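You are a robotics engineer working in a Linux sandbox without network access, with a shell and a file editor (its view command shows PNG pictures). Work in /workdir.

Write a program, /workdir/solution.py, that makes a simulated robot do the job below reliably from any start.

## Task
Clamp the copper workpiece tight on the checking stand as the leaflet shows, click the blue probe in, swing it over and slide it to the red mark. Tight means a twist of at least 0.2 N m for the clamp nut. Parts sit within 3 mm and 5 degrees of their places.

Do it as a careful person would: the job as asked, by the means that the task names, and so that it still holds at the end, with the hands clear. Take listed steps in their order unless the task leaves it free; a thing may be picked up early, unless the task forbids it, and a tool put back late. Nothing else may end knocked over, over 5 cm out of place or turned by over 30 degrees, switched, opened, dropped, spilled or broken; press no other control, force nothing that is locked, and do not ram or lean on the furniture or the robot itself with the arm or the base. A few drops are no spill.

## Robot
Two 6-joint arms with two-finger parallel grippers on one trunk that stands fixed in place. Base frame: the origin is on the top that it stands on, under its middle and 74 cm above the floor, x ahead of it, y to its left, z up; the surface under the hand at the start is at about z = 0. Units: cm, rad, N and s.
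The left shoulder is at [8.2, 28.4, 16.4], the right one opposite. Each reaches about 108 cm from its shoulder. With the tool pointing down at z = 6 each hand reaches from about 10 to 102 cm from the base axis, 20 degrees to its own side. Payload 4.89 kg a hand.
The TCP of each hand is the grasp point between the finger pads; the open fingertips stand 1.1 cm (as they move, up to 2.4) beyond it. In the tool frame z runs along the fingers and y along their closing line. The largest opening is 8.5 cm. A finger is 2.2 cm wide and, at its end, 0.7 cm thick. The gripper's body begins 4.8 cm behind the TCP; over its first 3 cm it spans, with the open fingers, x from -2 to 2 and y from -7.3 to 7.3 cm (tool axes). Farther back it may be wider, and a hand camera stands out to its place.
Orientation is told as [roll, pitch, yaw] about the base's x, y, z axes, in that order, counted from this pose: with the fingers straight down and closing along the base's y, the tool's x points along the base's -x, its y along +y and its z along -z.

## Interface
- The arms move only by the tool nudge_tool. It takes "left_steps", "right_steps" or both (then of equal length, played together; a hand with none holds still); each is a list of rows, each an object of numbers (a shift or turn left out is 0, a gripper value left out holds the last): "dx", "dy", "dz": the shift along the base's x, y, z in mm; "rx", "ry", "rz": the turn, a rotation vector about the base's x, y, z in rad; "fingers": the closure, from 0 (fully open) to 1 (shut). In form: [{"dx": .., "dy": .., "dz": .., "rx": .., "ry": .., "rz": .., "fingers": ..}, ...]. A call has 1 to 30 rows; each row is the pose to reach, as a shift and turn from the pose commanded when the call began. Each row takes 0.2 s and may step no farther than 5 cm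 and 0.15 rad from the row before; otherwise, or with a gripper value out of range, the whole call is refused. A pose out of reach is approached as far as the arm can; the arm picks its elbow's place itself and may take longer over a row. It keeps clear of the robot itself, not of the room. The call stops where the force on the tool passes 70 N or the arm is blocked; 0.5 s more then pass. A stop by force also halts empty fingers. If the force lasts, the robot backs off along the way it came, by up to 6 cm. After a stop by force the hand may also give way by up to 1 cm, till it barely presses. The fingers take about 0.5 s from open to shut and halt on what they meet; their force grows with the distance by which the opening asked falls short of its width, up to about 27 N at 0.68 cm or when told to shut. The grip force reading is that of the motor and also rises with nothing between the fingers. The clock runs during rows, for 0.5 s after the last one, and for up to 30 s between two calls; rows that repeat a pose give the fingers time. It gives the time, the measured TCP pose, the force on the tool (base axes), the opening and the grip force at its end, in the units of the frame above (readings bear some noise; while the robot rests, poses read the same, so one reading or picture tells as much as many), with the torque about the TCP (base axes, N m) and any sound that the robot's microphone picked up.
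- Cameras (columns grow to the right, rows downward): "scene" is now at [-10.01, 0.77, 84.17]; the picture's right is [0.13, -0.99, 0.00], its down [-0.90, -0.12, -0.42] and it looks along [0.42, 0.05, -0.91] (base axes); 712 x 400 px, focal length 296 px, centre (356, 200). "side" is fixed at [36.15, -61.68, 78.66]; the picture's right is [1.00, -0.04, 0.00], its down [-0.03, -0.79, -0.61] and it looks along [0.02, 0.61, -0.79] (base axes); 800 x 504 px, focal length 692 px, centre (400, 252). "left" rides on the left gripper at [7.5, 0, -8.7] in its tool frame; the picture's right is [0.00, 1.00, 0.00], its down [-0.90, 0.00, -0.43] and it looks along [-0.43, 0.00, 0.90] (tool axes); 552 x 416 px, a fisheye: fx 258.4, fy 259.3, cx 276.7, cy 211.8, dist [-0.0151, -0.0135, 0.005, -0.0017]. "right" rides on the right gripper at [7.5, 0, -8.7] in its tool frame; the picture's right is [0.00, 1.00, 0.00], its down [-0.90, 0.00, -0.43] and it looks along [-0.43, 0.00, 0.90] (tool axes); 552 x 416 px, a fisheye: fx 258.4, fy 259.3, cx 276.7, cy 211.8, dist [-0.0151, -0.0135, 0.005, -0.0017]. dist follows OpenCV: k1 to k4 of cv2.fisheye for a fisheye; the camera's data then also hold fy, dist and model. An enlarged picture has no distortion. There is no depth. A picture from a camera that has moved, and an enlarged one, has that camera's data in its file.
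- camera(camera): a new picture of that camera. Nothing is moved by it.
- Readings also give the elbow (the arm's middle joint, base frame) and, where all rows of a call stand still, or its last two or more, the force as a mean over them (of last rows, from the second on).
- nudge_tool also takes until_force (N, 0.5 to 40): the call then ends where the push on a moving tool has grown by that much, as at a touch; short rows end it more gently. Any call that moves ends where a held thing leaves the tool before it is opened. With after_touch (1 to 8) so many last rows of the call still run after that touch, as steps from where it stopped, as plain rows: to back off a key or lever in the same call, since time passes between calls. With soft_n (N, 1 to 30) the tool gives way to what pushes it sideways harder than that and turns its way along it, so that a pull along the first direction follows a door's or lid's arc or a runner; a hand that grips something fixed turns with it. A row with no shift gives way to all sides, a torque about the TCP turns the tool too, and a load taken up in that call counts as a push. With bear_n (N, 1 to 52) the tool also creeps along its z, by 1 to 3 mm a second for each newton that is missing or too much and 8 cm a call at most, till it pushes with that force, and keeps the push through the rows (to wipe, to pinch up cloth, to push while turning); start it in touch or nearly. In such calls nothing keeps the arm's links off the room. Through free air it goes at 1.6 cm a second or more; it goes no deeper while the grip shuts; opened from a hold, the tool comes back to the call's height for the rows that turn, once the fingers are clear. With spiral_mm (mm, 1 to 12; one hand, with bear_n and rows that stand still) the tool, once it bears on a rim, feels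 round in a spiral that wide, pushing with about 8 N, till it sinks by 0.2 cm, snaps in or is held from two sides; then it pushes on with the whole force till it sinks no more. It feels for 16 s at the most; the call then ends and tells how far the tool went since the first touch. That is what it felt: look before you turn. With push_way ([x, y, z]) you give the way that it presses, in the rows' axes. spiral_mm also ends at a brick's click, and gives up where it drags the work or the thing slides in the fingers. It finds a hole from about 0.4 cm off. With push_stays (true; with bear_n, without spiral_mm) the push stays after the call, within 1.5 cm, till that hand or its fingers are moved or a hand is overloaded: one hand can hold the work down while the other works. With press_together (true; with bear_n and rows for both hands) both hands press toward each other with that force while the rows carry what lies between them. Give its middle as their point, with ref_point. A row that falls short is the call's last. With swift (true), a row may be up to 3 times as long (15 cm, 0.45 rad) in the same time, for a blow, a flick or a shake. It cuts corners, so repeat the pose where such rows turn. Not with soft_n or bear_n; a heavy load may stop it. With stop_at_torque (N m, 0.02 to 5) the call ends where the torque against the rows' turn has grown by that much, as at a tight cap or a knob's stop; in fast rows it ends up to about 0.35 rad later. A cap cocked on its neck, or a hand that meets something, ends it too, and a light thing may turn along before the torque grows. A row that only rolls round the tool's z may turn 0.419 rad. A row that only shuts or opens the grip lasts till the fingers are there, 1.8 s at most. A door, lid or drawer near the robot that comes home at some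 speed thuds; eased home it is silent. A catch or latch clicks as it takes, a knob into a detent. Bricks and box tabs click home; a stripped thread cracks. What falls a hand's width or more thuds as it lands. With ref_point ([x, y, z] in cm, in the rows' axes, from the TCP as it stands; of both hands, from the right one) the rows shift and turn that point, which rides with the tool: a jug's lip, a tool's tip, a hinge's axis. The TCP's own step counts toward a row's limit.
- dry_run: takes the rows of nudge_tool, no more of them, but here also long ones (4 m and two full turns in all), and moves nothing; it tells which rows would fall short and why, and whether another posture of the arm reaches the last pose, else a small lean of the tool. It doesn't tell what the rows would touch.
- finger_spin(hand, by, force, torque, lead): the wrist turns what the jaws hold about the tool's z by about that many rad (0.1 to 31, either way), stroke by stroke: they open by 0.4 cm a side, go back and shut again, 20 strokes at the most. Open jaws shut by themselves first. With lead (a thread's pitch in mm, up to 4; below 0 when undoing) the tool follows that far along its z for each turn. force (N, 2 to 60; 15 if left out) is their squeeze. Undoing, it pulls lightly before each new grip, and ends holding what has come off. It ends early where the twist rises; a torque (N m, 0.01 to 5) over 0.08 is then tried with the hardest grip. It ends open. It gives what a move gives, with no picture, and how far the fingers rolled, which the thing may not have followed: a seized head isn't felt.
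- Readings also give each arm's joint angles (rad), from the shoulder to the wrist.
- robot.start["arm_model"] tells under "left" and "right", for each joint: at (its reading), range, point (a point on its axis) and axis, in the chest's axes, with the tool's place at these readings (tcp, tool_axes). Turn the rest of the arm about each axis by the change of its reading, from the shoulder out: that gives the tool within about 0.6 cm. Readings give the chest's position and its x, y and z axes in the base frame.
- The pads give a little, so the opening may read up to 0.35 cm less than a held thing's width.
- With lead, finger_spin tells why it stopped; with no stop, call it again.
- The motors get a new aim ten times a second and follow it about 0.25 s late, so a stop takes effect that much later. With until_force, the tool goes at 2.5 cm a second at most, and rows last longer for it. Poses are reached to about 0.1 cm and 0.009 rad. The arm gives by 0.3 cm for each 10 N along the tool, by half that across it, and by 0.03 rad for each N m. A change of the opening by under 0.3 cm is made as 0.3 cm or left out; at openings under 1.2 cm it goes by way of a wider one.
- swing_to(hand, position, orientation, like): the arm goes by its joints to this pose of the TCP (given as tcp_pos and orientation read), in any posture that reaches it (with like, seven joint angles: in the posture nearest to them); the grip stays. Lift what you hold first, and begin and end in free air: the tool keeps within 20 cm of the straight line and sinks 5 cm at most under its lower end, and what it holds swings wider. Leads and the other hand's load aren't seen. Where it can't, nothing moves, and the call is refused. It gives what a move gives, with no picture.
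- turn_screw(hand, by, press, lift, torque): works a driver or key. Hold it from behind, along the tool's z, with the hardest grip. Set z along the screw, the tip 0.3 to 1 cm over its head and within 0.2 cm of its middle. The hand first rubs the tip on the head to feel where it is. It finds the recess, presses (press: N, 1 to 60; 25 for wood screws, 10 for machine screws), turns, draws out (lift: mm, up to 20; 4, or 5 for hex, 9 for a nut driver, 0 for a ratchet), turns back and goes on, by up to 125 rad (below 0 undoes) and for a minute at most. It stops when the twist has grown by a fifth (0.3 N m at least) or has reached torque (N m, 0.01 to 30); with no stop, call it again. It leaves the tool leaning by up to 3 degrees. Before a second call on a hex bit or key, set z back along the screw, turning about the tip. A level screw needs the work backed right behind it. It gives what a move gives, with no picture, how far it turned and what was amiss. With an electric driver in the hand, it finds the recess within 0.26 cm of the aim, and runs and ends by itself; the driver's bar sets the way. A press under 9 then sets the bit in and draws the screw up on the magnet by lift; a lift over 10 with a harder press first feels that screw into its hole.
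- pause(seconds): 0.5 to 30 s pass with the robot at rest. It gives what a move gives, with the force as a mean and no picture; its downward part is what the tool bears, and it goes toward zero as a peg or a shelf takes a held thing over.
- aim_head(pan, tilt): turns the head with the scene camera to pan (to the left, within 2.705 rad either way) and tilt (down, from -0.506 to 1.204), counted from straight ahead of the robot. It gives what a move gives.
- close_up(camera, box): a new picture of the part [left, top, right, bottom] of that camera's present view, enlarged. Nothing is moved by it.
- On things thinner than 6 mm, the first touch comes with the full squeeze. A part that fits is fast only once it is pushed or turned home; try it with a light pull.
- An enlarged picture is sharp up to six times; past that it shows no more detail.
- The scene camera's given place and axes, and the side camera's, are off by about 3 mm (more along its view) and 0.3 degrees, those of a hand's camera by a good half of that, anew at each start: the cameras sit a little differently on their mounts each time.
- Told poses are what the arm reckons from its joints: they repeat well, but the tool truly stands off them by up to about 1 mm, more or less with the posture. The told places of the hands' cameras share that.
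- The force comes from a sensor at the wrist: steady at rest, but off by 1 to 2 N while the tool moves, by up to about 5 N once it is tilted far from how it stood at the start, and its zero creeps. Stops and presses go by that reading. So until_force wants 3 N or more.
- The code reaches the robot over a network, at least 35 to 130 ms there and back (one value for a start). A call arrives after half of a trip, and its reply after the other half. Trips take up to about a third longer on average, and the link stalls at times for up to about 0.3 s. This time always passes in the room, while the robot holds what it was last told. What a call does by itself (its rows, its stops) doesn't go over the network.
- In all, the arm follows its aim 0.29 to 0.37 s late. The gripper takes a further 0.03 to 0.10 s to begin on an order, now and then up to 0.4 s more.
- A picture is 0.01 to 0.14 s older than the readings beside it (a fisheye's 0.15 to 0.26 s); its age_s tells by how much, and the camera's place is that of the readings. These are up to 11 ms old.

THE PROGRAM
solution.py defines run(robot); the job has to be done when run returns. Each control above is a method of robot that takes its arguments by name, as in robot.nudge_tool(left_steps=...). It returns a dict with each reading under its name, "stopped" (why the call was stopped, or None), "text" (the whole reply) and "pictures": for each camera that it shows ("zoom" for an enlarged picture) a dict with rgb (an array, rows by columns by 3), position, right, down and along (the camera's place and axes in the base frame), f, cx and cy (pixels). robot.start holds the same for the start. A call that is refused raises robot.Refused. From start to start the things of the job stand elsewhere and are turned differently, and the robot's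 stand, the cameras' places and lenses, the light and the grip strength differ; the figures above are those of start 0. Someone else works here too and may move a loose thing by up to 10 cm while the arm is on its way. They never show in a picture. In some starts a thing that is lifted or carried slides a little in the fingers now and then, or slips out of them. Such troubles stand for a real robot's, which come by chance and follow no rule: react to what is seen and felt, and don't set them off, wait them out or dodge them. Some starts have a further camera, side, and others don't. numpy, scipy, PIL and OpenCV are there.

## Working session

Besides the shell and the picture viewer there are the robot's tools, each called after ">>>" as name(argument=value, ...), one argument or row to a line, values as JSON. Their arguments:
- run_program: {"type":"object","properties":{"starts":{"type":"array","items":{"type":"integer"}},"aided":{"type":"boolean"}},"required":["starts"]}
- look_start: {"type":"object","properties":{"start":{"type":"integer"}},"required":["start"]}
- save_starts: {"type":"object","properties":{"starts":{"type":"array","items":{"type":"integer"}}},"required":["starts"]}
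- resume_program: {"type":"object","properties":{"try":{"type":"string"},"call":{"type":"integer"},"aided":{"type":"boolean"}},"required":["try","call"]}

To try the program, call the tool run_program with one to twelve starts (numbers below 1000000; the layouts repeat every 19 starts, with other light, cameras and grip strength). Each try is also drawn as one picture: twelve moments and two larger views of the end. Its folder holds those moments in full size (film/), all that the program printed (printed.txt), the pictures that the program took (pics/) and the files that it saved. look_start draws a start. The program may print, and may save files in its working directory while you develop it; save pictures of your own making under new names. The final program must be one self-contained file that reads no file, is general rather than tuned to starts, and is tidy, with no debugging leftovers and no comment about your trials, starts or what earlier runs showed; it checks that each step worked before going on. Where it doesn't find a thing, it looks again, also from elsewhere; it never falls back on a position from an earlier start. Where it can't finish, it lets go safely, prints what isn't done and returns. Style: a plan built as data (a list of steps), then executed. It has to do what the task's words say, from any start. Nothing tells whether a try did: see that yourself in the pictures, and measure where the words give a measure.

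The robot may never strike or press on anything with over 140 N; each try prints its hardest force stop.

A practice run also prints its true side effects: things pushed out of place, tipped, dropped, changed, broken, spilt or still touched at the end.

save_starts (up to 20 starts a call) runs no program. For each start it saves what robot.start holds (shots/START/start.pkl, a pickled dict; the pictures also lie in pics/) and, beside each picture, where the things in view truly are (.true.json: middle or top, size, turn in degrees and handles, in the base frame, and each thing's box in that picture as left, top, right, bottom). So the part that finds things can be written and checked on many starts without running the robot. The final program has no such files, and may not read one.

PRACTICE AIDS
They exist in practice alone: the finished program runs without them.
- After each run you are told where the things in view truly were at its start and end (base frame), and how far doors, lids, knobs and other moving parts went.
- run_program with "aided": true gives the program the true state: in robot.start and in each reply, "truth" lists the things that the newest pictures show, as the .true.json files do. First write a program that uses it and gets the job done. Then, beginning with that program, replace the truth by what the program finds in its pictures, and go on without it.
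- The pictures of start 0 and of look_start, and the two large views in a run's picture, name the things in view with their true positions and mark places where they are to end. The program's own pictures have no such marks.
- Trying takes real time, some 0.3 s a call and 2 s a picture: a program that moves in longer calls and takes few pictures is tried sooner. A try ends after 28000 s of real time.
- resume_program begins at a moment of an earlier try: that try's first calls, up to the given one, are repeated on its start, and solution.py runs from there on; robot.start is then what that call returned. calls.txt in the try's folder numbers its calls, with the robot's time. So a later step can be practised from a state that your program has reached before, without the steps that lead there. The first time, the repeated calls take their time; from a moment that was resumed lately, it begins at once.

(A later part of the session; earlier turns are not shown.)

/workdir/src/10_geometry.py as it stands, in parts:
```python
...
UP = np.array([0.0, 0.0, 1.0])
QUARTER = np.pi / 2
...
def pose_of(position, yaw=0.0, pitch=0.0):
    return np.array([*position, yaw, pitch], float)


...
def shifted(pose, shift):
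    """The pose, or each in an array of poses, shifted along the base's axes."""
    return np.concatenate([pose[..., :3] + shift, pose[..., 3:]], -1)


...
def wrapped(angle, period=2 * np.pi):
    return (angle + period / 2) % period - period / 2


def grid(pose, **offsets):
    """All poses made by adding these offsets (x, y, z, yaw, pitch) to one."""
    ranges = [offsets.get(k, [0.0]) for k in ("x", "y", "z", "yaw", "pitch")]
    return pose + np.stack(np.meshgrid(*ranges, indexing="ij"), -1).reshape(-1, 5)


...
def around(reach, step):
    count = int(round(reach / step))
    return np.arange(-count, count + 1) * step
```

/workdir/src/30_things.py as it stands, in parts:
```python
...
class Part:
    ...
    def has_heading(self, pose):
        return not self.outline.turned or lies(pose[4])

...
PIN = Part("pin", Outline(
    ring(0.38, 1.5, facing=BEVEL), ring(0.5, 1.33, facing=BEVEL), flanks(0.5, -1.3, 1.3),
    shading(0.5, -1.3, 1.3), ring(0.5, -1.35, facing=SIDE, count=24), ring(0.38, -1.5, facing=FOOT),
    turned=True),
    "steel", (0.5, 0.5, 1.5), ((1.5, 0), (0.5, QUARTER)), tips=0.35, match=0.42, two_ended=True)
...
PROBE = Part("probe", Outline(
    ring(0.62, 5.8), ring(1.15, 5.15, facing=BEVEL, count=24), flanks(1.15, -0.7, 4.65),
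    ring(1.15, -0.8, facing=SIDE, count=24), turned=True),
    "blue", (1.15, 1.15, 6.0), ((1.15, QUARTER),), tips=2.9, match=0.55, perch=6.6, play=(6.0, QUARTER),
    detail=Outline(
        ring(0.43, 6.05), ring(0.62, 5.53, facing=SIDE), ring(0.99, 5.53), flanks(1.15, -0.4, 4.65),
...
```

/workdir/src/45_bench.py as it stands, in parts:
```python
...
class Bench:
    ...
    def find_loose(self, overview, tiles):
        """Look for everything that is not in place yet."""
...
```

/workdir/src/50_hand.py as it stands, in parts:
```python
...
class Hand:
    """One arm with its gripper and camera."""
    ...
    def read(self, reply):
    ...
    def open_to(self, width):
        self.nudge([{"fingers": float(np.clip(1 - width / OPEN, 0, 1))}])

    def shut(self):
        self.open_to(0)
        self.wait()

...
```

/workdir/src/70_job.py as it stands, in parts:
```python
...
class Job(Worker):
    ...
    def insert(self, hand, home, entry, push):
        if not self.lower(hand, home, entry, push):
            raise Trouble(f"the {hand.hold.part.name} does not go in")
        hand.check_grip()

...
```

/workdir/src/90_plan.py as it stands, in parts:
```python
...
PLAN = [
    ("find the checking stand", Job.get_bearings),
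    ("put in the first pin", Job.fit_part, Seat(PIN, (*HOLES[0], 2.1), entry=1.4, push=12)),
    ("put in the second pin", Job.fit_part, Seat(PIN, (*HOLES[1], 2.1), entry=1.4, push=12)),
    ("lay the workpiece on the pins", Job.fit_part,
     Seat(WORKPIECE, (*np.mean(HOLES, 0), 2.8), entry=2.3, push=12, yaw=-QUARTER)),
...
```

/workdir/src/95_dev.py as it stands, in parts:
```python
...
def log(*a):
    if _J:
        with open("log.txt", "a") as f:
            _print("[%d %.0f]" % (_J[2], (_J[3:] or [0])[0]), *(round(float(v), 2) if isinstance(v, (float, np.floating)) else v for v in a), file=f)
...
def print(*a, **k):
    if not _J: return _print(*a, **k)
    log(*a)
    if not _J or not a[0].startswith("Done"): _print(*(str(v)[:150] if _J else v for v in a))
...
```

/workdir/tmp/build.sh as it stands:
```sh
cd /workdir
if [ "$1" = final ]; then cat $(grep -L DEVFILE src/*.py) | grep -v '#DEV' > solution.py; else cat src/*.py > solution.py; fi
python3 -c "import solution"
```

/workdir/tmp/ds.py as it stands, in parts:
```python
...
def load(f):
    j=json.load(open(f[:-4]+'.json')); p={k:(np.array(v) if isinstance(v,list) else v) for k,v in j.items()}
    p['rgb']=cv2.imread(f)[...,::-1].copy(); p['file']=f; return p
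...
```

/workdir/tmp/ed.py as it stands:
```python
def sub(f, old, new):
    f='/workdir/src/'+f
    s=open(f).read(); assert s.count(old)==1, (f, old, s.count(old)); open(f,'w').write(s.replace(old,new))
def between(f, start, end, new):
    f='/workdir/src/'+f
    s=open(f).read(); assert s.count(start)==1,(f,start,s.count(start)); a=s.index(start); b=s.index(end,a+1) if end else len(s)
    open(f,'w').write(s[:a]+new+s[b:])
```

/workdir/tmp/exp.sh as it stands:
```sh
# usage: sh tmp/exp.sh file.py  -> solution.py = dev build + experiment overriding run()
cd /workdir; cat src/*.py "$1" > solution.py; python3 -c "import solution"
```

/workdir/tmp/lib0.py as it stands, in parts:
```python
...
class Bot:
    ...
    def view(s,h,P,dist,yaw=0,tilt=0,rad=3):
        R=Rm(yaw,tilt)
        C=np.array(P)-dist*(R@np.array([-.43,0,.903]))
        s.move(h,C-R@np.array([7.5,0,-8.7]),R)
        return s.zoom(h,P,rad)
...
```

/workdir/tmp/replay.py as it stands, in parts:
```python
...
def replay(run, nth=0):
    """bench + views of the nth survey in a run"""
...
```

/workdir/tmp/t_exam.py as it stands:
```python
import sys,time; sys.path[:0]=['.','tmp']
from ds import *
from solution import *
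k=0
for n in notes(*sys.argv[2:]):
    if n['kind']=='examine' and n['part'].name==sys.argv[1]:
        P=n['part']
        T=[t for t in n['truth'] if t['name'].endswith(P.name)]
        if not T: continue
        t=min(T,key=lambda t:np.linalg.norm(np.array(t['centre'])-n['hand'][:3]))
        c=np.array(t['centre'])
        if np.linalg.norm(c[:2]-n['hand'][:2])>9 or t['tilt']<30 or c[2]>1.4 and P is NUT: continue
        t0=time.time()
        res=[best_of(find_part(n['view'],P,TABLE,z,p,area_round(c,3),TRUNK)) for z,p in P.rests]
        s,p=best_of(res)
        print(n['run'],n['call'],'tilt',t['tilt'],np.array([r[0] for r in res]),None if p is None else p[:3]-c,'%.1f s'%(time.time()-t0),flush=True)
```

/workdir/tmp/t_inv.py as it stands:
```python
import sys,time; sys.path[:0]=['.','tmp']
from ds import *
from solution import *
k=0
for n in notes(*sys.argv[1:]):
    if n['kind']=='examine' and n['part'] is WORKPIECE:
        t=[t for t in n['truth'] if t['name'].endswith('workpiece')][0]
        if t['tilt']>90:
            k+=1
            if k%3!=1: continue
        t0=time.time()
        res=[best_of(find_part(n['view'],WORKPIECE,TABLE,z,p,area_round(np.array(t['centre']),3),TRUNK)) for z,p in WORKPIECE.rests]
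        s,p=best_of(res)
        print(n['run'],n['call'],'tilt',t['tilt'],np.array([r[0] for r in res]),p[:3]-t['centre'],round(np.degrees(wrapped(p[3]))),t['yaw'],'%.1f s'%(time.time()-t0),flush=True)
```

```bash
cd /workdir; cat > tmp/e2.py <<'E'
import sys; sys.path.insert(0,'tmp')
from ed import *
between('40_search.py', '    turn, headings = 0, [[0.0]]', '    black = view.colours', '''    turn, yaws, flips = 0, [0.0], [0.0]
    if part.has_heading(pose_of(places[0], 0, pitch)):
        turn, flips = 1.3 * step / max(part.half), [0, np.pi][:2 - part.two_ended]
        yaws = around(len(flips) * QUARTER, turn)
    blur, count = (1.3 * grain, 40) if part is PIN else (1.8 * grain, 20)
    nearby = around(5 * grain, grain)
    found = [best(grid(pose, x=nearby, y=nearby, yaw=flip + np.unique([-turn / 2, 0, turn / 2])), grain, 1)[0]
             for _, pose in best(with_yaws(places, yaws, pitch), blur, count) for flip in flips]
''')
E
python3 tmp/e2.py; sh tmp/build.sh; ls tmp/*.py | tr '\n' ' '; cat tmp/replay.py; (OMP_NUM_THREADS=1 timeout 550 python3 tmp/t_exam.py nut '045_*' '044_*' '043_*' '037_*' '036_*' > tmp/o1.txt 2>&1 &  OMP_NUM_THREADS=1 timeout 550 python3 tmp/t_inv.py '044_*' '045_start20[0-5]' > tmp/o2.txt 2>&1; wait); cat tmp/o1.txt tmp/o2.txt
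```

```text
tmp/calib.py tmp/cands.py tmp/cands2.py tmp/cands3.py tmp/cands4.py tmp/cands5.py tmp/collect.py tmp/dims.py tmp/ds.py tmp/e.py tmp/e1.py tmp/e10.py tmp/e2.py tmp/e3.py tmp/e4.py tmp/e5.py tmp/e6.py tmp/e7.py tmp/e8.py tmp/e9.py tmp/ed.py tmp/g1.py tmp/lib0.py tmp/mont.py tmp/ov.py tmp/replay.py tmp/t1.py tmp/t2.py tmp/t3.py tmp/t_203.py tmp/t_203b.py tmp/t_7.py tmp/t_a.py tmp/t_bench.py tmp/t_diff.py tmp/t_dims.py tmp/t_exam.py tmp/t_false.py tmp/t_hold.py tmp/t_hold2.py tmp/t_hold3.py tmp/t_inv.py tmp/t_lie.py tmp/t_mast.py tmp/t_parts.py tmp/t_pin.py tmp/t_probe.py tmp/t_prof.py tmp/t_slide.py tmp/t_survey.py tmp/t_swing.py tmp/t_wood.py tmp/tri.py tmp/v1.py tmp/v2.py tmp/v3.py tmp/x1.py tmp/x2.py tmp/x_drop.py tmp/x_profile.py tmp/x_slip.py import sys,time; sys.path[:0]=['.','tmp']
from ds import *
from solution import *
import re
def replay(run, nth=0):
    """bench + views of the nth survey in a run"""
    F=[f for f in sorted(glob.glob('runs/%s/pics/*zoom.png'%run)) if json.load(open(f[:-4]+'.json'))['position'][2]>70]
    txt=open('runs/%s/log.txt'%run).read()
    st=np.array(re.search(r'bearings \[(.*?)\]',txt)[1].split(),float)
    ov=View(load(F[0]))
    def sighting(m): ov.correct(m); return [(ov,STAND,st)]
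    mount=fit(sighting,np.zeros(6),[.3,.3,.5]+[.005]*3,(.35,.2,.15)); ov.correct(mount)
    B=Bench(); B.find_fixtures(ov); B.stand=st; B.swing=B.find_swing_arm(ov)[1][3]-B.stand[3]
    V=[View(load(f),mount) for f in F[1+7*nth:8+7*nth]]
    return B,V
045_start203 397 tilt 180 [0.58 0.45 0.73] [-0.02  0.1  -0.05] 3.2 s
045_start203 438 tilt 90 [0.34 0.76 0.43] [ 0.02 -0.    0.  ] 1.7 s
045_start203 452 tilt 90 [0.41 0.68 0.45] [ 0.02 -0.03  0.  ] 1.3 s
045_start203 493 tilt 90 [0.38 0.67 0.4 ] [0.05 0.04 0.  ] 1.7 s
045_start203 506 tilt 90 [0.43 0.68 0.44] [ 0.01 -0.02  0.  ] 1.2 s
045_start203 1379 tilt 90 [0.38 0.66 0.44] [0.03 0.02 0.  ] 1.5 s
045_start203 1386 tilt 90 [0.38 0.65 0.43] [0.04 0.05 0.  ] 1.8 s
045_start203 1399 tilt 90 [0.38 0.67 0.44] [-0.01 -0.04  0.  ] 1.6 s
045_start203 1435 tilt 90 [0.34 0.7  0.43] [0.05 0.01 0.  ] 2.0 s
045_start203 1440 tilt 90 [0.35 0.86 0.46] [-0.01  0.07  0.  ] 2.2 s
037_start40 172 tilt 180 [0.66 0.42 0.99] [-0.02  0.17 -0.05] 2.2 s
037_start40 177 tilt 180 [0.74 0.32 0.96] [-0.04  0.04 -0.05] 2.0 s
037_start40 227 tilt 90 [0.78 0.78 0.47] [-0.3   1.04 -0.55] 1.8 s
037_start40 313 tilt 180 [0.77 0.45 0.94] [-0.02  0.16 -0.05] 1.9 s
037_start40 318 tilt 180 [0.69 0.44 0.97] [-0.12  0.12 -0.05] 1.3 s
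037_start40 356 tilt 90 [0.42 0.73 0.48] [-0.07  0.04  0.  ] 1.7 s
037_start40 396 tilt 90 [0.36 0.69 0.39] [-0.08  0.12  0.  ] 1.9 s
037_start40 401 tilt 90 [0.41 0.7  0.48] [-0.07  0.04  0.  ] 2.5 s
037_start40 441 tilt 90 [0.37 0.67 0.42] [-0.06  0.12  0.  ] 2.3 s
037_start40 446 tilt 90 [0.41 0.73 0.48] [-0.07  0.05  0.  ] 2.4 s
037_start40 485 tilt 90 [0.39 0.56 0.42] [-0.04  0.1   0.  ] 1.9 s
037_start40 490 tilt 90 [0.36 0.64 0.32] [-0.02  0.11  0.  ] 3.2 s
037_start40 541 tilt 180 [0.77 0.38 0.96] [-0.1   0.09 -0.05] 2.1 s
037_start40 546 tilt 180 [0.63 0.36 0.89] [-0.2   0.03 -0.05] 2.5 s
036_start44 288 tilt 180 [0.74 0.45 0.89] [-0.06 -0.05 -0.05] 1.7 s
036_start44 326 tilt 180 [0.74 0.33 0.91] [ 0.02  0.   -0.05] 1.7 s
044_start59 169 tilt 0 [0.73 0.22 0.45] [-0.07  0.03  0.  ] -24 -24.0 5.8 s
044_start59 215 tilt 176 [0.4  0.19 0.69] [ 0.04 -0.1  -0.05] 111 -69.0 4.8 s
044_start59 251 tilt 90 [0.22 0.5  0.18] [ 0.05 -0.    0.  ] 178 -79.0 4.8 s
044_start59 437 tilt 90 [0.2  0.59 0.12] [-0.02 -0.03  0.  ] 180 -84.0 5.7 s
044_start59 442 tilt 90 [0.22 0.5  0.22] [ 0.06 -0.    0.  ] 177 -84.0 3.9 s
044_start59 483 tilt 90 [0.18 0.59 0.19] [-0.09 -0.07  0.  ] -180 -84.0 4.3 s
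044_start59 488 tilt 90 [0.18 0.54 0.14] [ 0.   -0.05  0.  ] 179 -84.0 3.9 s
044_start62 239 tilt 0 [0.79 0.09 0.45] [-0.    0.05  0.  ] -111 -111.0 5.2 s
044_start62 333 tilt 90 [0.21 0.59 0.21] [-0.09  0.06  0.  ] -180 -82.0 4.2 s
044_start62 374 tilt 90 [0.19 0.54 0.15] [-0.03  0.07  0.  ] -176 -82.0 5.1 s
044_start62 415 tilt 90 [0.16 0.68 0.15] [-0.12  0.01  0.  ] -177 -84.0 6.4 s
044_start62 420 tilt 90 [0.21 0.56 0.17] [-0.05  0.01  0.  ] 178 -84.0 4.2 s
044_start62 461 tilt 90 [0.14 0.71 0.19] [-0.12  0.05  0.  ] -178 -85.0 5.8 s
044_start62 466 tilt 90 [0.21 0.59 0.18] [-0.06  0.08  0.  ] 178 -85.0 4.3 s
044_start62 507 tilt 90 [0.16 0.7  0.16] [-0.09  0.04  0.  ] -179 -85.0 5.1 s
044_start62 512 tilt 90 [0.2  0.56 0.15] [-0.02  0.05  0.  ] 177 -85.0 3.9 s
044_start62 553 tilt 90 [0.16 0.7  0.23] [-0.19  0.04  0.  ] -179 -86.0 4.6 s
044_start62 558 tilt 90 [0.19 0.58 0.17] [-0.12  0.06  0.  ] 177 -86.0 3.9 s
044_start62 599 tilt 90 [0.18 0.71 0.23] [-0.18  0.02  0.  ] -180 -87.0 4.3 s
044_start62 604 tilt 90 [0.19 0.59 0.21] [-0.12  0.06  0.  ] 176 -87.0 3.8 s
044_start64 246 tilt 0 [0.71 0.27 0.46] [-0.03  0.13  0.  ] -50 -49.0 4.9 s
044_start65 277 tilt 0 [0.77 0.18 0.39] [ 0.14 -0.06  0.  ] -165 -165.0 5.9 s
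045_start200 141 tilt 0 [0.91 0.19 0.58] [0.07 0.07 0.  ] 79 78.0 5.9 s
045_start201 141 tilt 0 [0.8  0.22 0.47] [-0.01  0.1   0.  ] -65 -65.0 5.5 s
045_start201 173 tilt 0 [0.68 0.07 0.4 ] [0.07 0.14 0.  ] -89 -90.0 4.8 s
045_start202 145 tilt 0 [1.06 0.08 0.64] [-0.01  0.07  0.  ] -86 -86.0 4.9 s
045_start202 188 tilt 0 [0.72 0.12 0.43] [-0.04  0.06  0.  ] -85 -86.0 4.9 s
045_start202 231 tilt 0 [0.74 0.15 0.44] [-0.05  0.07  0.  ] -86 -86.0 4.7 s
045_start202 274 tilt 0 [0.73 0.17 0.43] [-0.05  0.09  0.  ] -86 -86.0 5.8 s
045_start202 314 tilt 0 [1.05 0.11 0.63] [0.01 0.1  0.  ] -86 -86.0 6.7 s
045_start202 358 tilt 0 [1.05 0.14 0.65] [-0.01  0.07  0.  ] -86 -86.0 6.3 s
045_start202 401 tilt 0 [0.73 0.13 0.41] [-0.06  0.09  0.  ] -86 -86.0 5.4 s
045_start202 444 tilt 0 [0.7 0.1 0.4] [-0.03  0.09  0.  ] -86 -86.0 4.5 s
045_start203 159 tilt 0 [0.82 0.18 0.42] [0.07 0.06 0.  ] -12 -12.0 5.3 s
045_start204 141 tilt 0 [0.89 0.21 0.6 ] [-0.08  0.09  0.  ] -158 -158.0 4.8 s
045_start205 140 tilt 0 [0.76 0.11 0.58] [0.05 0.11 0.  ] 144 145.0 6.6 s
```

```bash
cd /workdir; cat > tmp/t_sv.py <<'E'
import sys,time; sys.path[:0]=['.','tmp']
from replay import *
import pickle
for run in sys.argv[1:]:
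    B,V=replay(run); t0=time.time(); B.find_loose(V[0],V[1:])
    old=[l for l in open('runs/%s/log.txt'%run) if ' survey ' in l][0]
    O=[np.array(eval(m)) for m in re.findall(r'\(0?[\d.]+, (\[[^\]]*\])\)',old)]
    out=[]
    for p,f in B.loose.items():
        for s,q in f[:B.wanted.count(p)]:
            d=min(np.linalg.norm(np.r_[(q-o)[:3],wrapped(q[3]-o[3],np.pi*(2-p.two_ended))]) for o in O)
            out.append('%s %.2f%s'%(p.name[:3],s,' MOVED %.1f'%d if d>.25 else ''))
    print(run,*out,'%.0f s'%(time.time()-t0),flush=True)
E
(OMP_NUM_THREADS=1 timeout 550 python3 tmp/t_sv.py 045_start20{0,1,2,3,4,5} > tmp/o1.txt 2>&1 &  OMP_NUM_THREADS=1 timeout 550 python3 tmp/t_sv.py 045_start2{06,07,08,09,10,11} > tmp/o2.txt 2>&1; wait); cat tmp/o1.txt tmp/o2.txt
```

```text
045_start200 wor 0.70 pro 0.85 nut 0.83 was 0.91 pin 0.76 pin 0.65 10 s
045_start201 wor 0.83 pro 0.89 nut 0.77 was 0.87 pin 0.69 pin 0.63 9 s
045_start202 wor 0.77 pro 0.87 nut 0.86 was 0.92 pin 0.59 pin 0.43 30 s
045_start203 wor 0.76 pro 0.89 nut 0.99 was 0.93 pin 0.65 pin 0.33 32 s
045_start204 wor 0.66 pro 0.89 nut 0.77 was 0.94 pin 0.79 pin 0.78 13 s
045_start205 wor 0.73 pro 0.83 nut 0.74 was 0.80 pin 0.50 pin 0.47 34 s
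045_start206 wor 0.76 pro 0.90 nut 0.97 was 0.95 pin 0.72 pin 0.71 10 s
045_start207 wor 0.69 pro 0.85 nut 0.77 was 0.90 pin 0.69 pin 0.63 9 s
045_start208 wor 0.68 pro 0.85 nut 1.01 was 0.85 pin 0.61 pin 0.51 31 s
045_start209 wor 0.69 pro 0.80 nut 0.94 was 0.95 pin 0.71 pin 0.50 27 s
045_start210 wor 0.78 pro 0.85 nut 0.90 was 0.82 pin 0.78 pin 0.68 14 s
045_start211 wor 0.71 pro 0.86 nut 0.93 was 0.93 pin 0.73 pin 0.64 14 s
```

>>> run_program(
  starts=[200,202,203],
  aided=true,
)

```text
start 200: the program ran to its end; ended at 786 s after 362 calls; force stops 0; side effects: none; picture: runs/047_start200/film.png
truly, at the start (base frame, cm): locating pin middle [16.8, -8.7, 1.5], turned 10.0 degrees; locating pin middle [22.1, 11.3, 1.5], turned 126.0 degrees; copper test workpiece middle [24.7, -10.0, 0.8], turned 78.0 degrees; clamp washer middle [44.5, 10.5, 2.1], turned -90.0 degrees; clamp nut middle [44.3, 5.4, 0.8], turned -70.0 degrees; gauging probe middle [27.0, -23.0, 6.6], turned -90.0 degrees; probe leaflet middle [59.2, -17.6, 13.3], turned -91.0 degrees; probe slide middle [40.9, -16.8, 7.9], slid to 0.0 (shut 0.0, open 4.2); swing arm middle [42.3, -15.3, 8.0], turned to 80.0 degrees (shut 0.0, open 80.0); scrap tray middle [36.0, -45.8, 1.5], turned -90.0 degrees; clogged element middle [41.0, -57.0, 2.8], turned -90.0 degrees; notebook middle [60.0, 35.0, 0.7], turned -84.0 degrees; new element middle [31.0, -57.0, 2.8], turned -90.0 degrees
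truly, at the end (base frame, cm): locating pin middle [33.0, -0.7, 2.1], turned 79.0 degrees; locating pin middle [33.0, -10.3, 2.1], turned 124.0 degrees; copper test workpiece middle [33.0, -5.4, 2.8], turned -90.0 degrees; clamp washer middle [33.0, -3.8, 3.4], turned -169.0 degrees; clamp nut middle [33.0, -3.9, 4.3], turned 129.0 degrees; gauging probe middle [32.9, -7.7, 9.8], turned -170.0 degrees; probe leaflet middle [59.2, -17.6, 13.3], turned -91.0 degrees; swing arm middle [37.6, -10.1, 8.0], turned to 0.1 degrees (shut 0.0, open 80.0); probe slide middle [32.9, -9.1, 7.9], slid to 2.87 (shut 0.0, open 4.2)
truly, parts that move: probe slide slides from 0 (shut) to 42 (open) mm: 0 at the start, 0 to 28.7 on the way, 28.7 at the end; swing arm turns from 0 (shut) to 80 (open) degrees: 80 at the start, -0 to 80 on the way, 0.1 at the end
The job is done.

start 202: the program ran to its end; ended at 820 s after 359 calls; force stops 0; side effects: none; picture: runs/047_start202/film.png
truly, at the start (base frame, cm): locating pin middle [30.4, 18.8, 1.5], turned -64.0 degrees; locating pin middle [36.9, 9.6, 1.5], turned 30.0 degrees; copper test workpiece middle [25.5, -3.1, 0.8], turned -86.0 degrees; clamp washer middle [44.5, 10.5, 2.1], turned -90.0 degrees; clamp nut middle [17.8, 17.4, 0.8], turned -172.0 degrees; gauging probe middle [27.0, -23.0, 6.6], turned -90.0 degrees; probe leaflet middle [58.6, -1.0, 13.3], turned -86.0 degrees; swing arm middle [42.3, -15.3, 8.0], turned to 80.0 degrees (shut 0.0, open 80.0); probe slide middle [40.9, -16.8, 7.9], slid to 0.0 (shut 0.0, open 4.2); notebook middle [60.0, 35.0, 0.7], turned -84.0 degrees
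truly, at the end (base frame, cm): locating pin middle [33.0, -0.7, 2.1], turned -167.0 degrees; locating pin middle [33.0, -10.3, 2.1], turned 33.0 degrees; copper test workpiece middle [32.9, -5.5, 2.8], turned -90.0 degrees; clamp washer middle [33.0, -3.9, 3.4], turned -170.0 degrees; clamp nut middle [33.0, -3.9, 4.3], turned 12.0 degrees; gauging probe middle [32.9, -7.7, 9.8], turned -170.0 degrees; swing arm middle [37.6, -10.1, 8.0], turned to 0.1 degrees (shut 0.0, open 80.0); probe slide middle [32.9, -9.1, 7.9], slid to 2.89 (shut 0.0, open 4.2); probe leaflet middle [58.6, -1.0, 13.3], turned -86.0 degrees
truly, parts that move: swing arm turns from 0 (shut) to 80 (open) degrees: 80 at the start, -0 to 80 on the way, 0.1 at the end; probe slide slides from 0 (shut) to 42 (open) mm: 0 at the start, 0 to 28.9 on the way, 28.9 at the end
The job is done.

start 203: the program ran to its end; ended at 928 s after 462 calls; force stops 0; side effects: none; picture: runs/047_start203/film.png
truly, at the start (base frame, cm): locating pin middle [23.3, -18.2, 1.5], turned 140.0 degrees; locating pin middle [37.7, -3.1, 1.5], turned 153.0 degrees; copper test workpiece middle [33.5, 23.0, 0.8], turned -12.0 degrees; clamp washer middle [34.5, 15.5, 2.1], turned -90.0 degrees; clamp nut middle [24.4, 32.9, 0.8], turned 78.0 degrees; gauging probe middle [17.0, -18.0, 6.6], turned -90.0 degrees; swing arm middle [32.3, -10.3, 8.0], turned to 80.0 degrees (shut 0.0, open 80.0); probe slide middle [30.9, -11.8, 7.9], slid to 0.0 (shut 0.0, open 4.2); probe leaflet middle [52.5, -0.2, 13.3], turned -91.0 degrees; notebook middle [50.0, 40.0, 0.7], turned -84.0 degrees
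truly, at the end (base frame, cm): locating pin middle [23.0, -5.3, 2.1], turned 137.0 degrees; locating pin middle [23.0, 4.3, 2.1], turned 36.0 degrees; copper test workpiece middle [23.0, -0.4, 2.8], turned -90.0 degrees; clamp washer middle [23.0, 1.2, 3.4], turned -148.0 degrees; clamp nut middle [23.0, 1.1, 4.3], turned -92.0 degrees; gauging probe middle [23.0, -2.7, 9.8], turned -170.0 degrees; probe leaflet middle [52.5, -0.2, 13.3], turned -91.0 degrees
truly, parts that move: swing arm turns from 0 (shut) to 80 (open) degrees: 80 at the start, -0 to 80 on the way, 0.1 at the end; probe slide slides from 0 (shut) to 42 (open) mm: 0 at the start, 0 to 27.6 on the way, 27.6 at the end
Setback while trying to screw the nut on: the fingers did not get round the nut.
The job is done.
```

```bash
cd /workdir; sed -n '/Done: tighten/,$p' runs/047_start200/log.txt | cut -c1-200 | head -24; grep "approach.* 2.5 \|gripped" runs/047_start202/log.txt | cut -c1-160; grep -h "survey\|examine pin" runs/047_start203/log.txt | cut -c1-420; for r in 045_start205 045_start202; do grep -h "survey" runs/$r/log.txt | head -1 | sed 's/.*pin/pin/' ; done
```

```text
[281 646] Done: tighten the nut.
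[288 659] approach right [ 27.   -23.02  11.89   0.     0.  ] room 5.26 cost 0.01 try 0
[290 660] examine probe 1.0 [ 27.11 -22.95   6.6    0.     0.  ] [0.11 0.07 0.   0.   0.  ] [([27.0, -23.0, 6.6], -90.0, 0)]
[298 675] gripped [ 27.09 -22.97  11.87   0.01   0.  ] [-0.02 -0.02 -0.02  0.01  0.  ] 2.28 [-1.1 -1.2  1. ] [0.0, 31.0]
[301 678] hold probe [ 0.02  0.   -5.27  0.    0.  ] sunk 0.57 [-0.04  0.09  0.02  0.   -0.  ] askew 0.56 [-0.06  0.09  0.04  0.   -0.  ] False
[304 684] approach right [ 39.59 -16.5   15.05  -0.01   0.  ] room 3.93 cost 0.01 try 0
[306 685] hold probe [-0.02  0.   -5.25  0.   -0.  ] sunk 0.63 [-0.04  0.08  0.    0.    0.  ] askew 0.63 [-0.09  0.07  0.08  0.   -0.  ] False
[308 689] swing arm 0.9 [ 0.09 -0.07  0.    1.4   0.  ] 80.0
[308 689] slide 0.63 [0.02 0.   0.   0.   0.  ]
[316 706] touch [-0.01 -0.01  0.11 -0.    0.  ] [ 0.  -0.9  1.6] True
[317 709] press [-0.01 -0.01  0.09 -0.    0.  ] [-1.4 -1.2  6.3] False
[320 713] HEARD nudge_tool ['heard: snap']
[320 713] click [ 0.11 -0.14 -0.04  0.    0.  ] [-9.4 -2.8 22.4]
[326 719] seated probe 0.93 [ 0.09  0.04 -0.11  0.    0.  ]
[326 719] Done: put the probe in its socket.
[326 719] Done: see that the probe has clicked in.
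[331 726] swing arm 0.86 [ 0.07 -0.08  0.    1.39  0.  ] 79.91
[340 748] swung [ 0.02  0.46 -0.01 -0.06  0.01] [ 0.  -1.8  1. ] True
[344 751] swing arm 0.81 [ 0.11 -0.02  0.   -0.    0.  ] -0.02
[344 751] Done: swing the probe over.
[349 759] swing arm 0.72 [ 0.1  -0.03  0.    0.    0.  ] 0.06
[349 759] mark 9.97 7.19
[354 772] slid [-0.6   0.01 -0.01  0.   -0.01] [ 3.7 -0.3 -0.5]
[357 776] swing arm 0.82 [ 0.11 -0.02  0.    0.    0.  ] 0.18
[77 136] gripped [36.88  9.54  4.34  0.   -0.  ] [-0.01 -0.06  0.06  0.   -0.  ] 0.99 [ 0.2 -0.4  0.1] [42.7, 0.0]
[109 186] gripped [30.29 18.76  4.34  0.8   0.  ] [-0.05 -0.03  0.06 -0.    0.  ] 0.99 [ 0.3 -0.4  0.4] [42.3, 0.1]
[133 226] no approach right [25.47 -3.06  2.5  -7.77  0.  ] tries 0 room -0.16
[134 227] no approach right [25.47 -3.06  2.5  -7.77  0.  ] tries 0 room 0.12
[139 236] approach right [25.47 -3.06  2.5   1.65  0.  ] room 0.23 cost 2.53 try 0
[149 256] gripped [25.53 -3.02  2.5   1.65 -0.  ] [ 0.01  0.02  0.    0.   -0.  ] 4.35 [-0.1  0.4  0.7] [0.2, 42.6]
[186 313] gripped [44.42 10.57  4.27 -0.   -0.01] [-0.05  0.03  0.01 -0.   -0.01] 2.6 [0.6 0.  0.3] [42.5, 0.0]
[222 365] gripped [17.83 17.43  2.63 -1.4  -0.  ] [-0.   -0.01 -0.05 -0.   -0.  ] 2.6 [ 0.  -0.3  0.5] [43.6, 0.1]
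[289 700] gripped [ 26.98 -22.94  11.87   0.     0.  ] [-0.07  0.02 -0.02  0.    0.  ] 2.28 [-1.2  0.2  1. ] [0.1, 42.7]
[61 82] survey workpiece [(0.76, [33.6, 23.0, 0.8, -0.2, 0.0])] probe [(0.89, [17.0, -18.0, 6.6, 0.0, 0.0])] nut [(0.99, [24.6, 32.9, 0.8, 0.0, 0.0]), (0.37, [24.2, 31.2, 0.8, 0.0, 0.0])] washer [(0.92, [34.6, 15.4, 2.1, 0.0, 0.0])] pin [(0.64, [23.3, -18.2, 1.5, 0.0, 0.0]), (0.33, [32.6, -14.4, 1.5, 0.0, 0.0])]
[69 124] examine pin 0.77 [ 23.31 -18.18   1.5    0.     0.  ] [0.02 0.05 0.   0.   0.  ] [([23.3, -18.2, 1.5], 140.0, 0), ([37.7, -3.1, 1.5], 153.0, 0)]
[122 217] examine pin 0.97 [37.73 -3.13  1.5   0.    0.  ] [ 0.04 -0.11  0.    0.    0.  ] [([23.0, -5.3, 2.1], 137.0, 0), ([37.7, -3.1, 1.5], 153.0, 0)]
[263 424] survey probe [(0.89, [17.0, -18.0, 6.6, 0.0, 0.0])] nut [(0.99, [24.6, 32.9, 0.8, 0.0, 0.0]), (0.37, [24.2, 31.2, 0.8, 0.0, 0.0])]
pin [(0.5, [24.4, 17.5, 1.5, 0.0, 0.0]), (0.47, [47.0, 17.9, 1.5, 0.0, 0.0]), (0.3, [43.7, -23.5, 0.5, 1.4, 1.6]), (0.3, [37.9, -25.1, 1.5, 0.0, 0.0])]
pin [(0.59, [36.9, 9.5, 1.5, 0.0, 0.0]), (0.44, [30.4, 18.7, 1.5, 0.0, 0.0]), (0.29, [42.9, -19.6, 1.5, 0.0, 0.0]), (0.29, [48.2, -24.3, 0.5, 1.2, 1.6])]
```

```bash
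cd /workdir; cat tmp/x_slip.py; cat > tmp/x_probe.py <<'E'

_feel = Hand.feel
_once = []
def feel(self, pose, force=4.0, step=0.3):
    if self.hold and self.hold.part is PROBE and not _once:
        _once.append(1)
        high = {28: 2.6, 29: 2.95, 33: 4.4}.get(int(round(self.robot.start["left_tcp_pos"][0] * 100)) * 0 + _pick[0], 2.6)
        _feel(self, shifted(pose, (high + 0.5) * UP), force, step)
        self.open_to(self.width + 0.6); self.shut()
        log("FORCED SLIP", high, self.width)
    return _feel(self, pose, force, step)
Hand.feel = feel
_pick = [0]
_run = run
def run(robot):
    import os
    f = "/workdir/tmp/pick.txt"
    try:
        n = int(open(f).read())
    except Exception as e:
        n = int(abs(robot.start["left_tcp_pos"][0]) * 100)
    _pick[0] = (28, 29, 33)[n % 3]
    del PLAN[1:7]
    _run(robot)
E
python3 - <<'E'
import pickle
for s in range(19):
    d=pickle.load(open('/workdir/shots/%d/start.pkl'%s,'rb')); print(s,int(abs(d['left_tcp_pos'][0])*100)%3,end='; ')
E
```

```text
_run, _travel = run, Worker.travel
_left = []
_rng = []
def travel(self, hand, goal, *then):
    if hand.hold and hand.hold.part in _left and hand.hold.is_straight():
        rng = _rng[0]
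        for path in self.routes(hand, goal):
            if hand.can_follow([*path, *then]):
                _left.remove(hand.hold.part)
                poses = subdivided([hand.pose, *path], 2.5, 0.08)
                k = len(poses) if rng.random() < 0.3 else int(len(poses) * rng.uniform(0.3, 1))
                hand.play(poses[:k])
                log("=========== DROP", hand.hold.part.name, hand.pose, k, len(poses))
                hand.open_to(hand.width + 1.0); hand.wait(); hand.shut()
                raise Trouble("dropped for a test")
    return _travel(self, hand, goal, *then)
Worker.travel = travel
def run(robot):
    _rng[:] = [np.random.default_rng(int(abs(robot.start["left_tcp_pos"][0] * 100 + robot.start["right_tcp_pos"][1] * 1000)))]
    _left[:] = [PIN, PIN, WORKPIECE, WASHER, NUT, PROBE]
    _run(robot)
_look_round = Worker.look_round
def look_round(self, part, spot):
    _left.append(None)
    if _left.count(None) > 30: raise SystemError("too long a search")
    return _look_round(self, part, spot)
Worker.look_round = look_round
0 2; 1 0; 2 2; 3 0; 4 0; 5 2; 6 2; 7 0; 8 2; 9 1; 10 1; 11 2; 12 2; 13 2; 14 1; 15 0; 16 2; 17 0; 18 1; 
```

```bash
cd /workdir; cat > tmp/x_probe.py <<'E'

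_feel = Hand.feel
_once = []
def feel(self, pose, force=4.0, step=0.3):
    if self.hold and self.hold.part is PROBE and not _once:
        _once.append(1)
        high = (2.6, 2.95, 4.4)[_pick[0]]
        _feel(self, shifted(pose, (high + 0.5) * UP), force, step)
        self.open_to(self.width + 0.6); self.shut()
        log("FORCED SLIP", high, self.width)
    return _feel(self, pose, force, step)
Hand.feel = feel
_pick = [0]
_run = run
def run(robot):
    _pick[0] = int(abs(robot.start["left_tcp_pos"][0]) * 100) % 3
    del PLAN[1:7]
    _run(robot)
E
sh tmp/exp.sh tmp/x_probe.py
```

```text
(no output)
```

>>> run_program(
  starts=[1,14,2],
  aided=true,
)

```text
start 1: the program ran to its end; ended at 291 s after 185 calls; force stops 0; side effects: none; picture: runs/048_start1/film.png
truly, at the start (base frame, cm): locating pin middle [15.1, -9.7, 1.5], turned 178.0 degrees; locating pin middle [22.9, -2.1, 1.5], turned -150.0 degrees; copper test workpiece middle [17.3, 6.2, 0.8], turned -111.0 degrees; clamp washer middle [44.5, 5.5, 2.1], turned -90.0 degrees; clamp nut middle [36.4, 17.6, 0.8], turned -95.0 degrees; gauging probe middle [27.0, -28.0, 6.6], turned -90.0 degrees; swing arm middle [42.3, -20.3, 8.0], turned to 80.0 degrees (shut 0.0, open 80.0); probe slide middle [40.9, -21.8, 7.9], slid to 0.0 (shut 0.0, open 4.2); probe leaflet middle [60.6, -5.5, 13.3], turned -88.0 degrees; notebook middle [60.0, 30.0, 0.7], turned -84.0 degrees; scrap tray middle [36.0, -50.8, 1.5], turned -90.0 degrees
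truly, at the end (base frame, cm): locating pin middle [15.1, -9.7, 1.5], turned 178.0 degrees; locating pin middle [22.9, -2.1, 1.5], turned -150.0 degrees; copper test workpiece middle [17.3, 6.2, 0.8], turned -111.0 degrees; clamp washer middle [44.5, 5.5, 2.1], turned -90.0 degrees; clamp nut middle [36.4, 17.6, 0.8], turned -95.0 degrees; gauging probe middle [33.0, -12.7, 9.8], turned -170.0 degrees; swing arm middle [37.6, -15.1, 8.0], turned to 0.1 degrees (shut 0.0, open 80.0); probe slide middle [33.0, -14.1, 7.9], slid to 2.81 (shut 0.0, open 4.2); probe leaflet middle [60.6, -5.5, 13.3], turned -88.0 degrees
truly, parts that move: swing arm turns from 0 (shut) to 80 (open) degrees: 80 at the start, -0 to 80 on the way, 0.1 at the end; probe slide slides from 0 (shut) to 42 (open) mm: 0 at the start, 0 to 28.1 on the way, 28.1 at the end
Setback while trying to put the probe in its socket: the part has slipped out of the fingers.
The job is done.

start 14: the program ran to its end; ended at 313 s after 206 calls; force stops 0; side effects: none; picture: runs/048_start14/film.png
truly, at the start (base frame, cm): locating pin middle [24.7, 9.5, 1.5], turned -21.0 degrees; locating pin middle [38.6, 10.6, 1.5], turned -158.0 degrees; copper test workpiece middle [17.8, -9.5, 0.8], turned -158.0 degrees; clamp washer middle [44.5, 10.5, 2.1], turned -90.0 degrees; clamp nut middle [28.0, 0.4, 0.8], turned -37.0 degrees; gauging probe middle [27.0, -23.0, 6.6], turned -90.0 degrees; swing arm middle [42.3, -15.3, 8.0], turned to 80.0 degrees (shut 0.0, open 80.0); probe slide middle [40.9, -16.8, 7.9], slid to 0.0 (shut 0.0, open 4.2); probe leaflet middle [60.6, 3.2, 13.3], turned -93.0 degrees; notebook middle [60.0, 35.0, 0.7], turned -84.0 degrees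; scrap tray middle [36.0, -45.8, 1.5], turned -90.0 degrees
truly, at the end (base frame, cm): locating pin middle [24.7, 9.5, 1.5], turned -21.0 degrees; locating pin middle [38.6, 10.6, 1.5], turned -158.0 degrees; copper test workpiece middle [17.8, -9.5, 0.8], turned -158.0 degrees; clamp washer middle [44.5, 10.5, 2.1], turned -90.0 degrees; clamp nut middle [28.0, 0.4, 0.8], turned -37.0 degrees; gauging probe middle [33.0, -7.7, 9.8], turned -170.0 degrees; swing arm middle [37.6, -10.1, 8.0], turned to 0.1 degrees (shut 0.0, open 80.0); probe slide middle [33.0, -9.1, 7.9], slid to 2.84 (shut 0.0, open 4.2); probe leaflet middle [60.6, 3.2, 13.3], turned -93.0 degrees
truly, parts that move: swing arm turns from 0 (shut) to 80 (open) degrees: 80 at the start, -0 to 80 on the way, 0.1 at the end; probe slide slides from 0 (shut) to 42 (open) mm: 0 at the start, 0 to 28.4 on the way, 28.4 at the end
Setback while trying to put the probe in its socket: the probe has slipped in the fingers.
Setback while trying to put the probe in its socket: the part has slipped out of the fingers.
The job is done.

start 2: the program ran to its end; ended at 241 s after 156 calls; force stops 0; side effects: none; picture: runs/048_start2/film.png
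truly, at the start (base frame, cm): locating pin middle [20.2, -3.2, 1.5], turned 68.0 degrees; locating pin middle [29.3, -16.7, 1.5], turned 95.0 degrees; copper test workpiece middle [18.5, 14.2, 0.8], turned -24.0 degrees; clamp washer middle [44.5, 10.5, 2.1], turned -90.0 degrees; clamp nut middle [48.1, 20.5, 0.8], turned -152.0 degrees; gauging probe middle [27.0, -23.0, 6.6], turned -90.0 degrees; probe leaflet middle [57.9, -11.9, 13.3], turned -88.0 degrees; swing arm middle [42.3, -15.3, 8.0], turned to 80.0 degrees (shut 0.0, open 80.0); probe slide middle [40.9, -16.8, 7.9], slid to 0.0 (shut 0.0, open 4.2); notebook middle [60.0, 35.0, 0.7], turned -84.0 degrees
truly, at the end (base frame, cm): locating pin middle [20.2, -3.2, 1.5], turned 68.0 degrees; locating pin middle [29.3, -16.7, 1.5], turned 95.0 degrees; copper test workpiece middle [18.5, 14.2, 0.8], turned -24.0 degrees; clamp washer middle [44.5, 10.5, 2.1], turned -90.0 degrees; clamp nut middle [48.1, 20.5, 0.8], turned -152.0 degrees; gauging probe middle [33.0, -7.7, 9.8], turned -170.0 degrees; probe leaflet middle [57.9, -11.9, 13.3], turned -88.0 degrees; swing arm middle [37.6, -10.1, 8.0], turned to 0.1 degrees (shut 0.0, open 80.0); probe slide middle [33.0, -9.1, 7.9], slid to 2.84 (shut 0.0, open 4.2)
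truly, parts that move: swing arm turns from 0 (shut) to 80 (open) degrees: 80 at the start, -0 to 80 on the way, 0.1 at the end; probe slide slides from 0 (shut) to 42 (open) mm: 0 at the start, 0 to 28.4 on the way, 28.4 at the end
Setback while trying to put the probe in its socket: the part has slipped out of the fingers.
The job is done.
```

```bash
cd /workdir; for s in 1 14 2; do echo == $s; sed -n '/FORCED/,$p' runs/048_start$s/log.txt | grep -v approach | cut -c1-170 | head -24; done
```

```text
== 1
[97 146] FORCED SLIP 2.6 1.21
[98 147] touch [-0.   -0.05  2.69 -0.01 -0.  ] [ 0.  -0.2  1.2] True
[100 150] Setback while trying to put the probe in its socket: the part has slipped out of the fingers.
[107 156] seated probe 0.99 [-0.04 -0.14 -0.31  0.    0.  ]
[111 163] seated probe 0.47 [-0.06 -0.01  0.29  0.    0.  ]
[115 171] seated probe 1.04 [-0.09 -0.16 -0.16  0.    0.  ]
[115 171] Done: put the probe in its socket.
[115 171] Done: see that the probe has clicked in.
[121 181] swing arm 0.85 [-0.1  -0.09  0.    1.39  0.  ] 79.76
[130 203] swung [ 0.03  0.44  0.01 -0.05 -0.  ] [-0.5 -2.6 -0.1] True
[135 208] swing arm 0.82 [-0.13 -0.09  0.    0.    0.  ] 0.05
[135 208] Done: swing the probe over.
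[140 215] swing arm 0.81 [-0.11 -0.11  0.    0.    0.  ] 0.15
[140 215] mark 9.96 7.28
[148 230] slid [-0.59 -0.   -0.02  0.    0.  ] [ 3.2 -1.6  0.2]
[151 234] swing arm 0.78 [-0.11 -0.1   0.    0.    0.  ] 0.2
[151 234] mark 10.02 9.83
[158 246] slid [-0.61 -0.05 -0.02 -0.    0.  ] [ 2.8  0.2 -1.5]
[161 250] swing arm 0.81 [-0.1  -0.09  0.    0.    0.  ] 0.21
[161 250] mark 10.03 9.92
[168 262] slid [-0.6  -0.    0.02 -0.   -0.  ] [ 1.7 -0.2 -0.2]
[171 266] swing arm 0.82 [-0.1  -0.09  0.    0.    0.  ] 0.2
[171 266] mark 10.05 9.9
[177 278] slid [-0.67  0.02  0.02 -0.01  0.01] [ 2.9  0.4 -0.4]
== 14
[137 200] FORCED SLIP 2.95 0.0
[138 201] touch [-0.06  0.02  3.14  0.    0.  ] [-0.1 -0.4  1.7] True
[140 204] Setback while trying to put the probe in its socket: the part has slipped out of the fingers.
[147 210] seated probe 0.98 [ 0.01  0.05 -0.24  0.    0.  ]
[147 210] Done: put the probe in its socket.
[147 210] Done: see that the probe has clicked in.
[152 219] swing arm 0.89 [-0.1   0.09  0.    1.4   0.  ] 80.07
[161 241] swung [ 0.01  0.64  0.05 -0.07  0.  ] [-0.4 -2.8  0.1] True
[166 245] swing arm 0.86 [-0.07  0.1   0.    0.    0.  ] 0.09
[166 245] Done: swing the probe over.
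[171 252] swing arm 0.7 [-0.08  0.1   0.    0.    0.  ] 0.13
[171 252] mark 9.96 7.23
[179 268] slid [-0.53 -0.02  0.   -0.   -0.  ] [ 2.9 -0.5 -1.3]
[182 272] swing arm 0.77 [-0.09  0.11  0.    0.    0.  ] 0.22
[182 272] mark 10.03 9.85
[189 284] slid [-0.49  0.02 -0.03 -0.   -0.01] [ 3.4 -1.  -1.7]
[192 288] swing arm 0.74 [-0.09  0.11  0.    0.    0.  ] 0.17
[192 288] mark 10.01 9.85
[198 299] slid [-0.67  0.01  0.02 -0.   -0.  ] [ 3.1 -0.5 -1.7]
[201 303] swing arm 0.84 [-0.05  0.08  0.    0.    0.  ] 0.2
[201 303] mark 10.0 10.03
[201 303] Done: slide the probe to the red mark.
[201 303] Done: see that the probe is still in.
[206 312] Done: clear the hands.
== 2
[96 142] FORCED SLIP 4.4 0.0
[97 145] touch [ 0.04  0.02  3.24 -0.    0.  ] [ 0.3 -0.5  2. ] True
[99 148] Setback while trying to put the probe in its socket: the part has slipped out of the fingers.
[106 154] seated probe 1.02 [ 0.1   0.09 -0.03  0.    0.  ]
[106 154] Done: put the probe in its socket.
[116 172] HEARD nudge_tool ['heard: snap']
[116 172] press home [ 0.08  0.04 -0.06 -0.   -0.  ] [-4.1 -2.7 28. ]
[117 173] Done: see that the probe has clicked in.
[122 179] swing arm 0.9 [0.06 0.04 0.   1.39 0.  ] 79.81
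[131 200] swung [ 0.05  0.59 -0.02 -0.06 -0.  ] [-0.4 -2.4  1. ] True
[136 205] swing arm 0.89 [ 0.04  0.03  0.   -0.    0.  ] -0.18
[136 205] Done: swing the probe over.
[141 212] swing arm 0.79 [ 0.01  0.01  0.   -0.    0.  ] -0.16
[141 212] mark 9.96 7.19
[148 227] slid [-0.56 -0.02  0.    0.   -0.01] [ 3.9 -0.9 -1.5]
[151 231] swing arm 0.81 [ 0.02 -0.    0.   -0.    0.  ] -0.08
[151 231] mark 10.03 10.03
[151 231] Done: slide the probe to the red mark.
[151 231] Done: see that the probe is still in.
[156 241] Done: clear the hands.
[156 241] The job is done.
```

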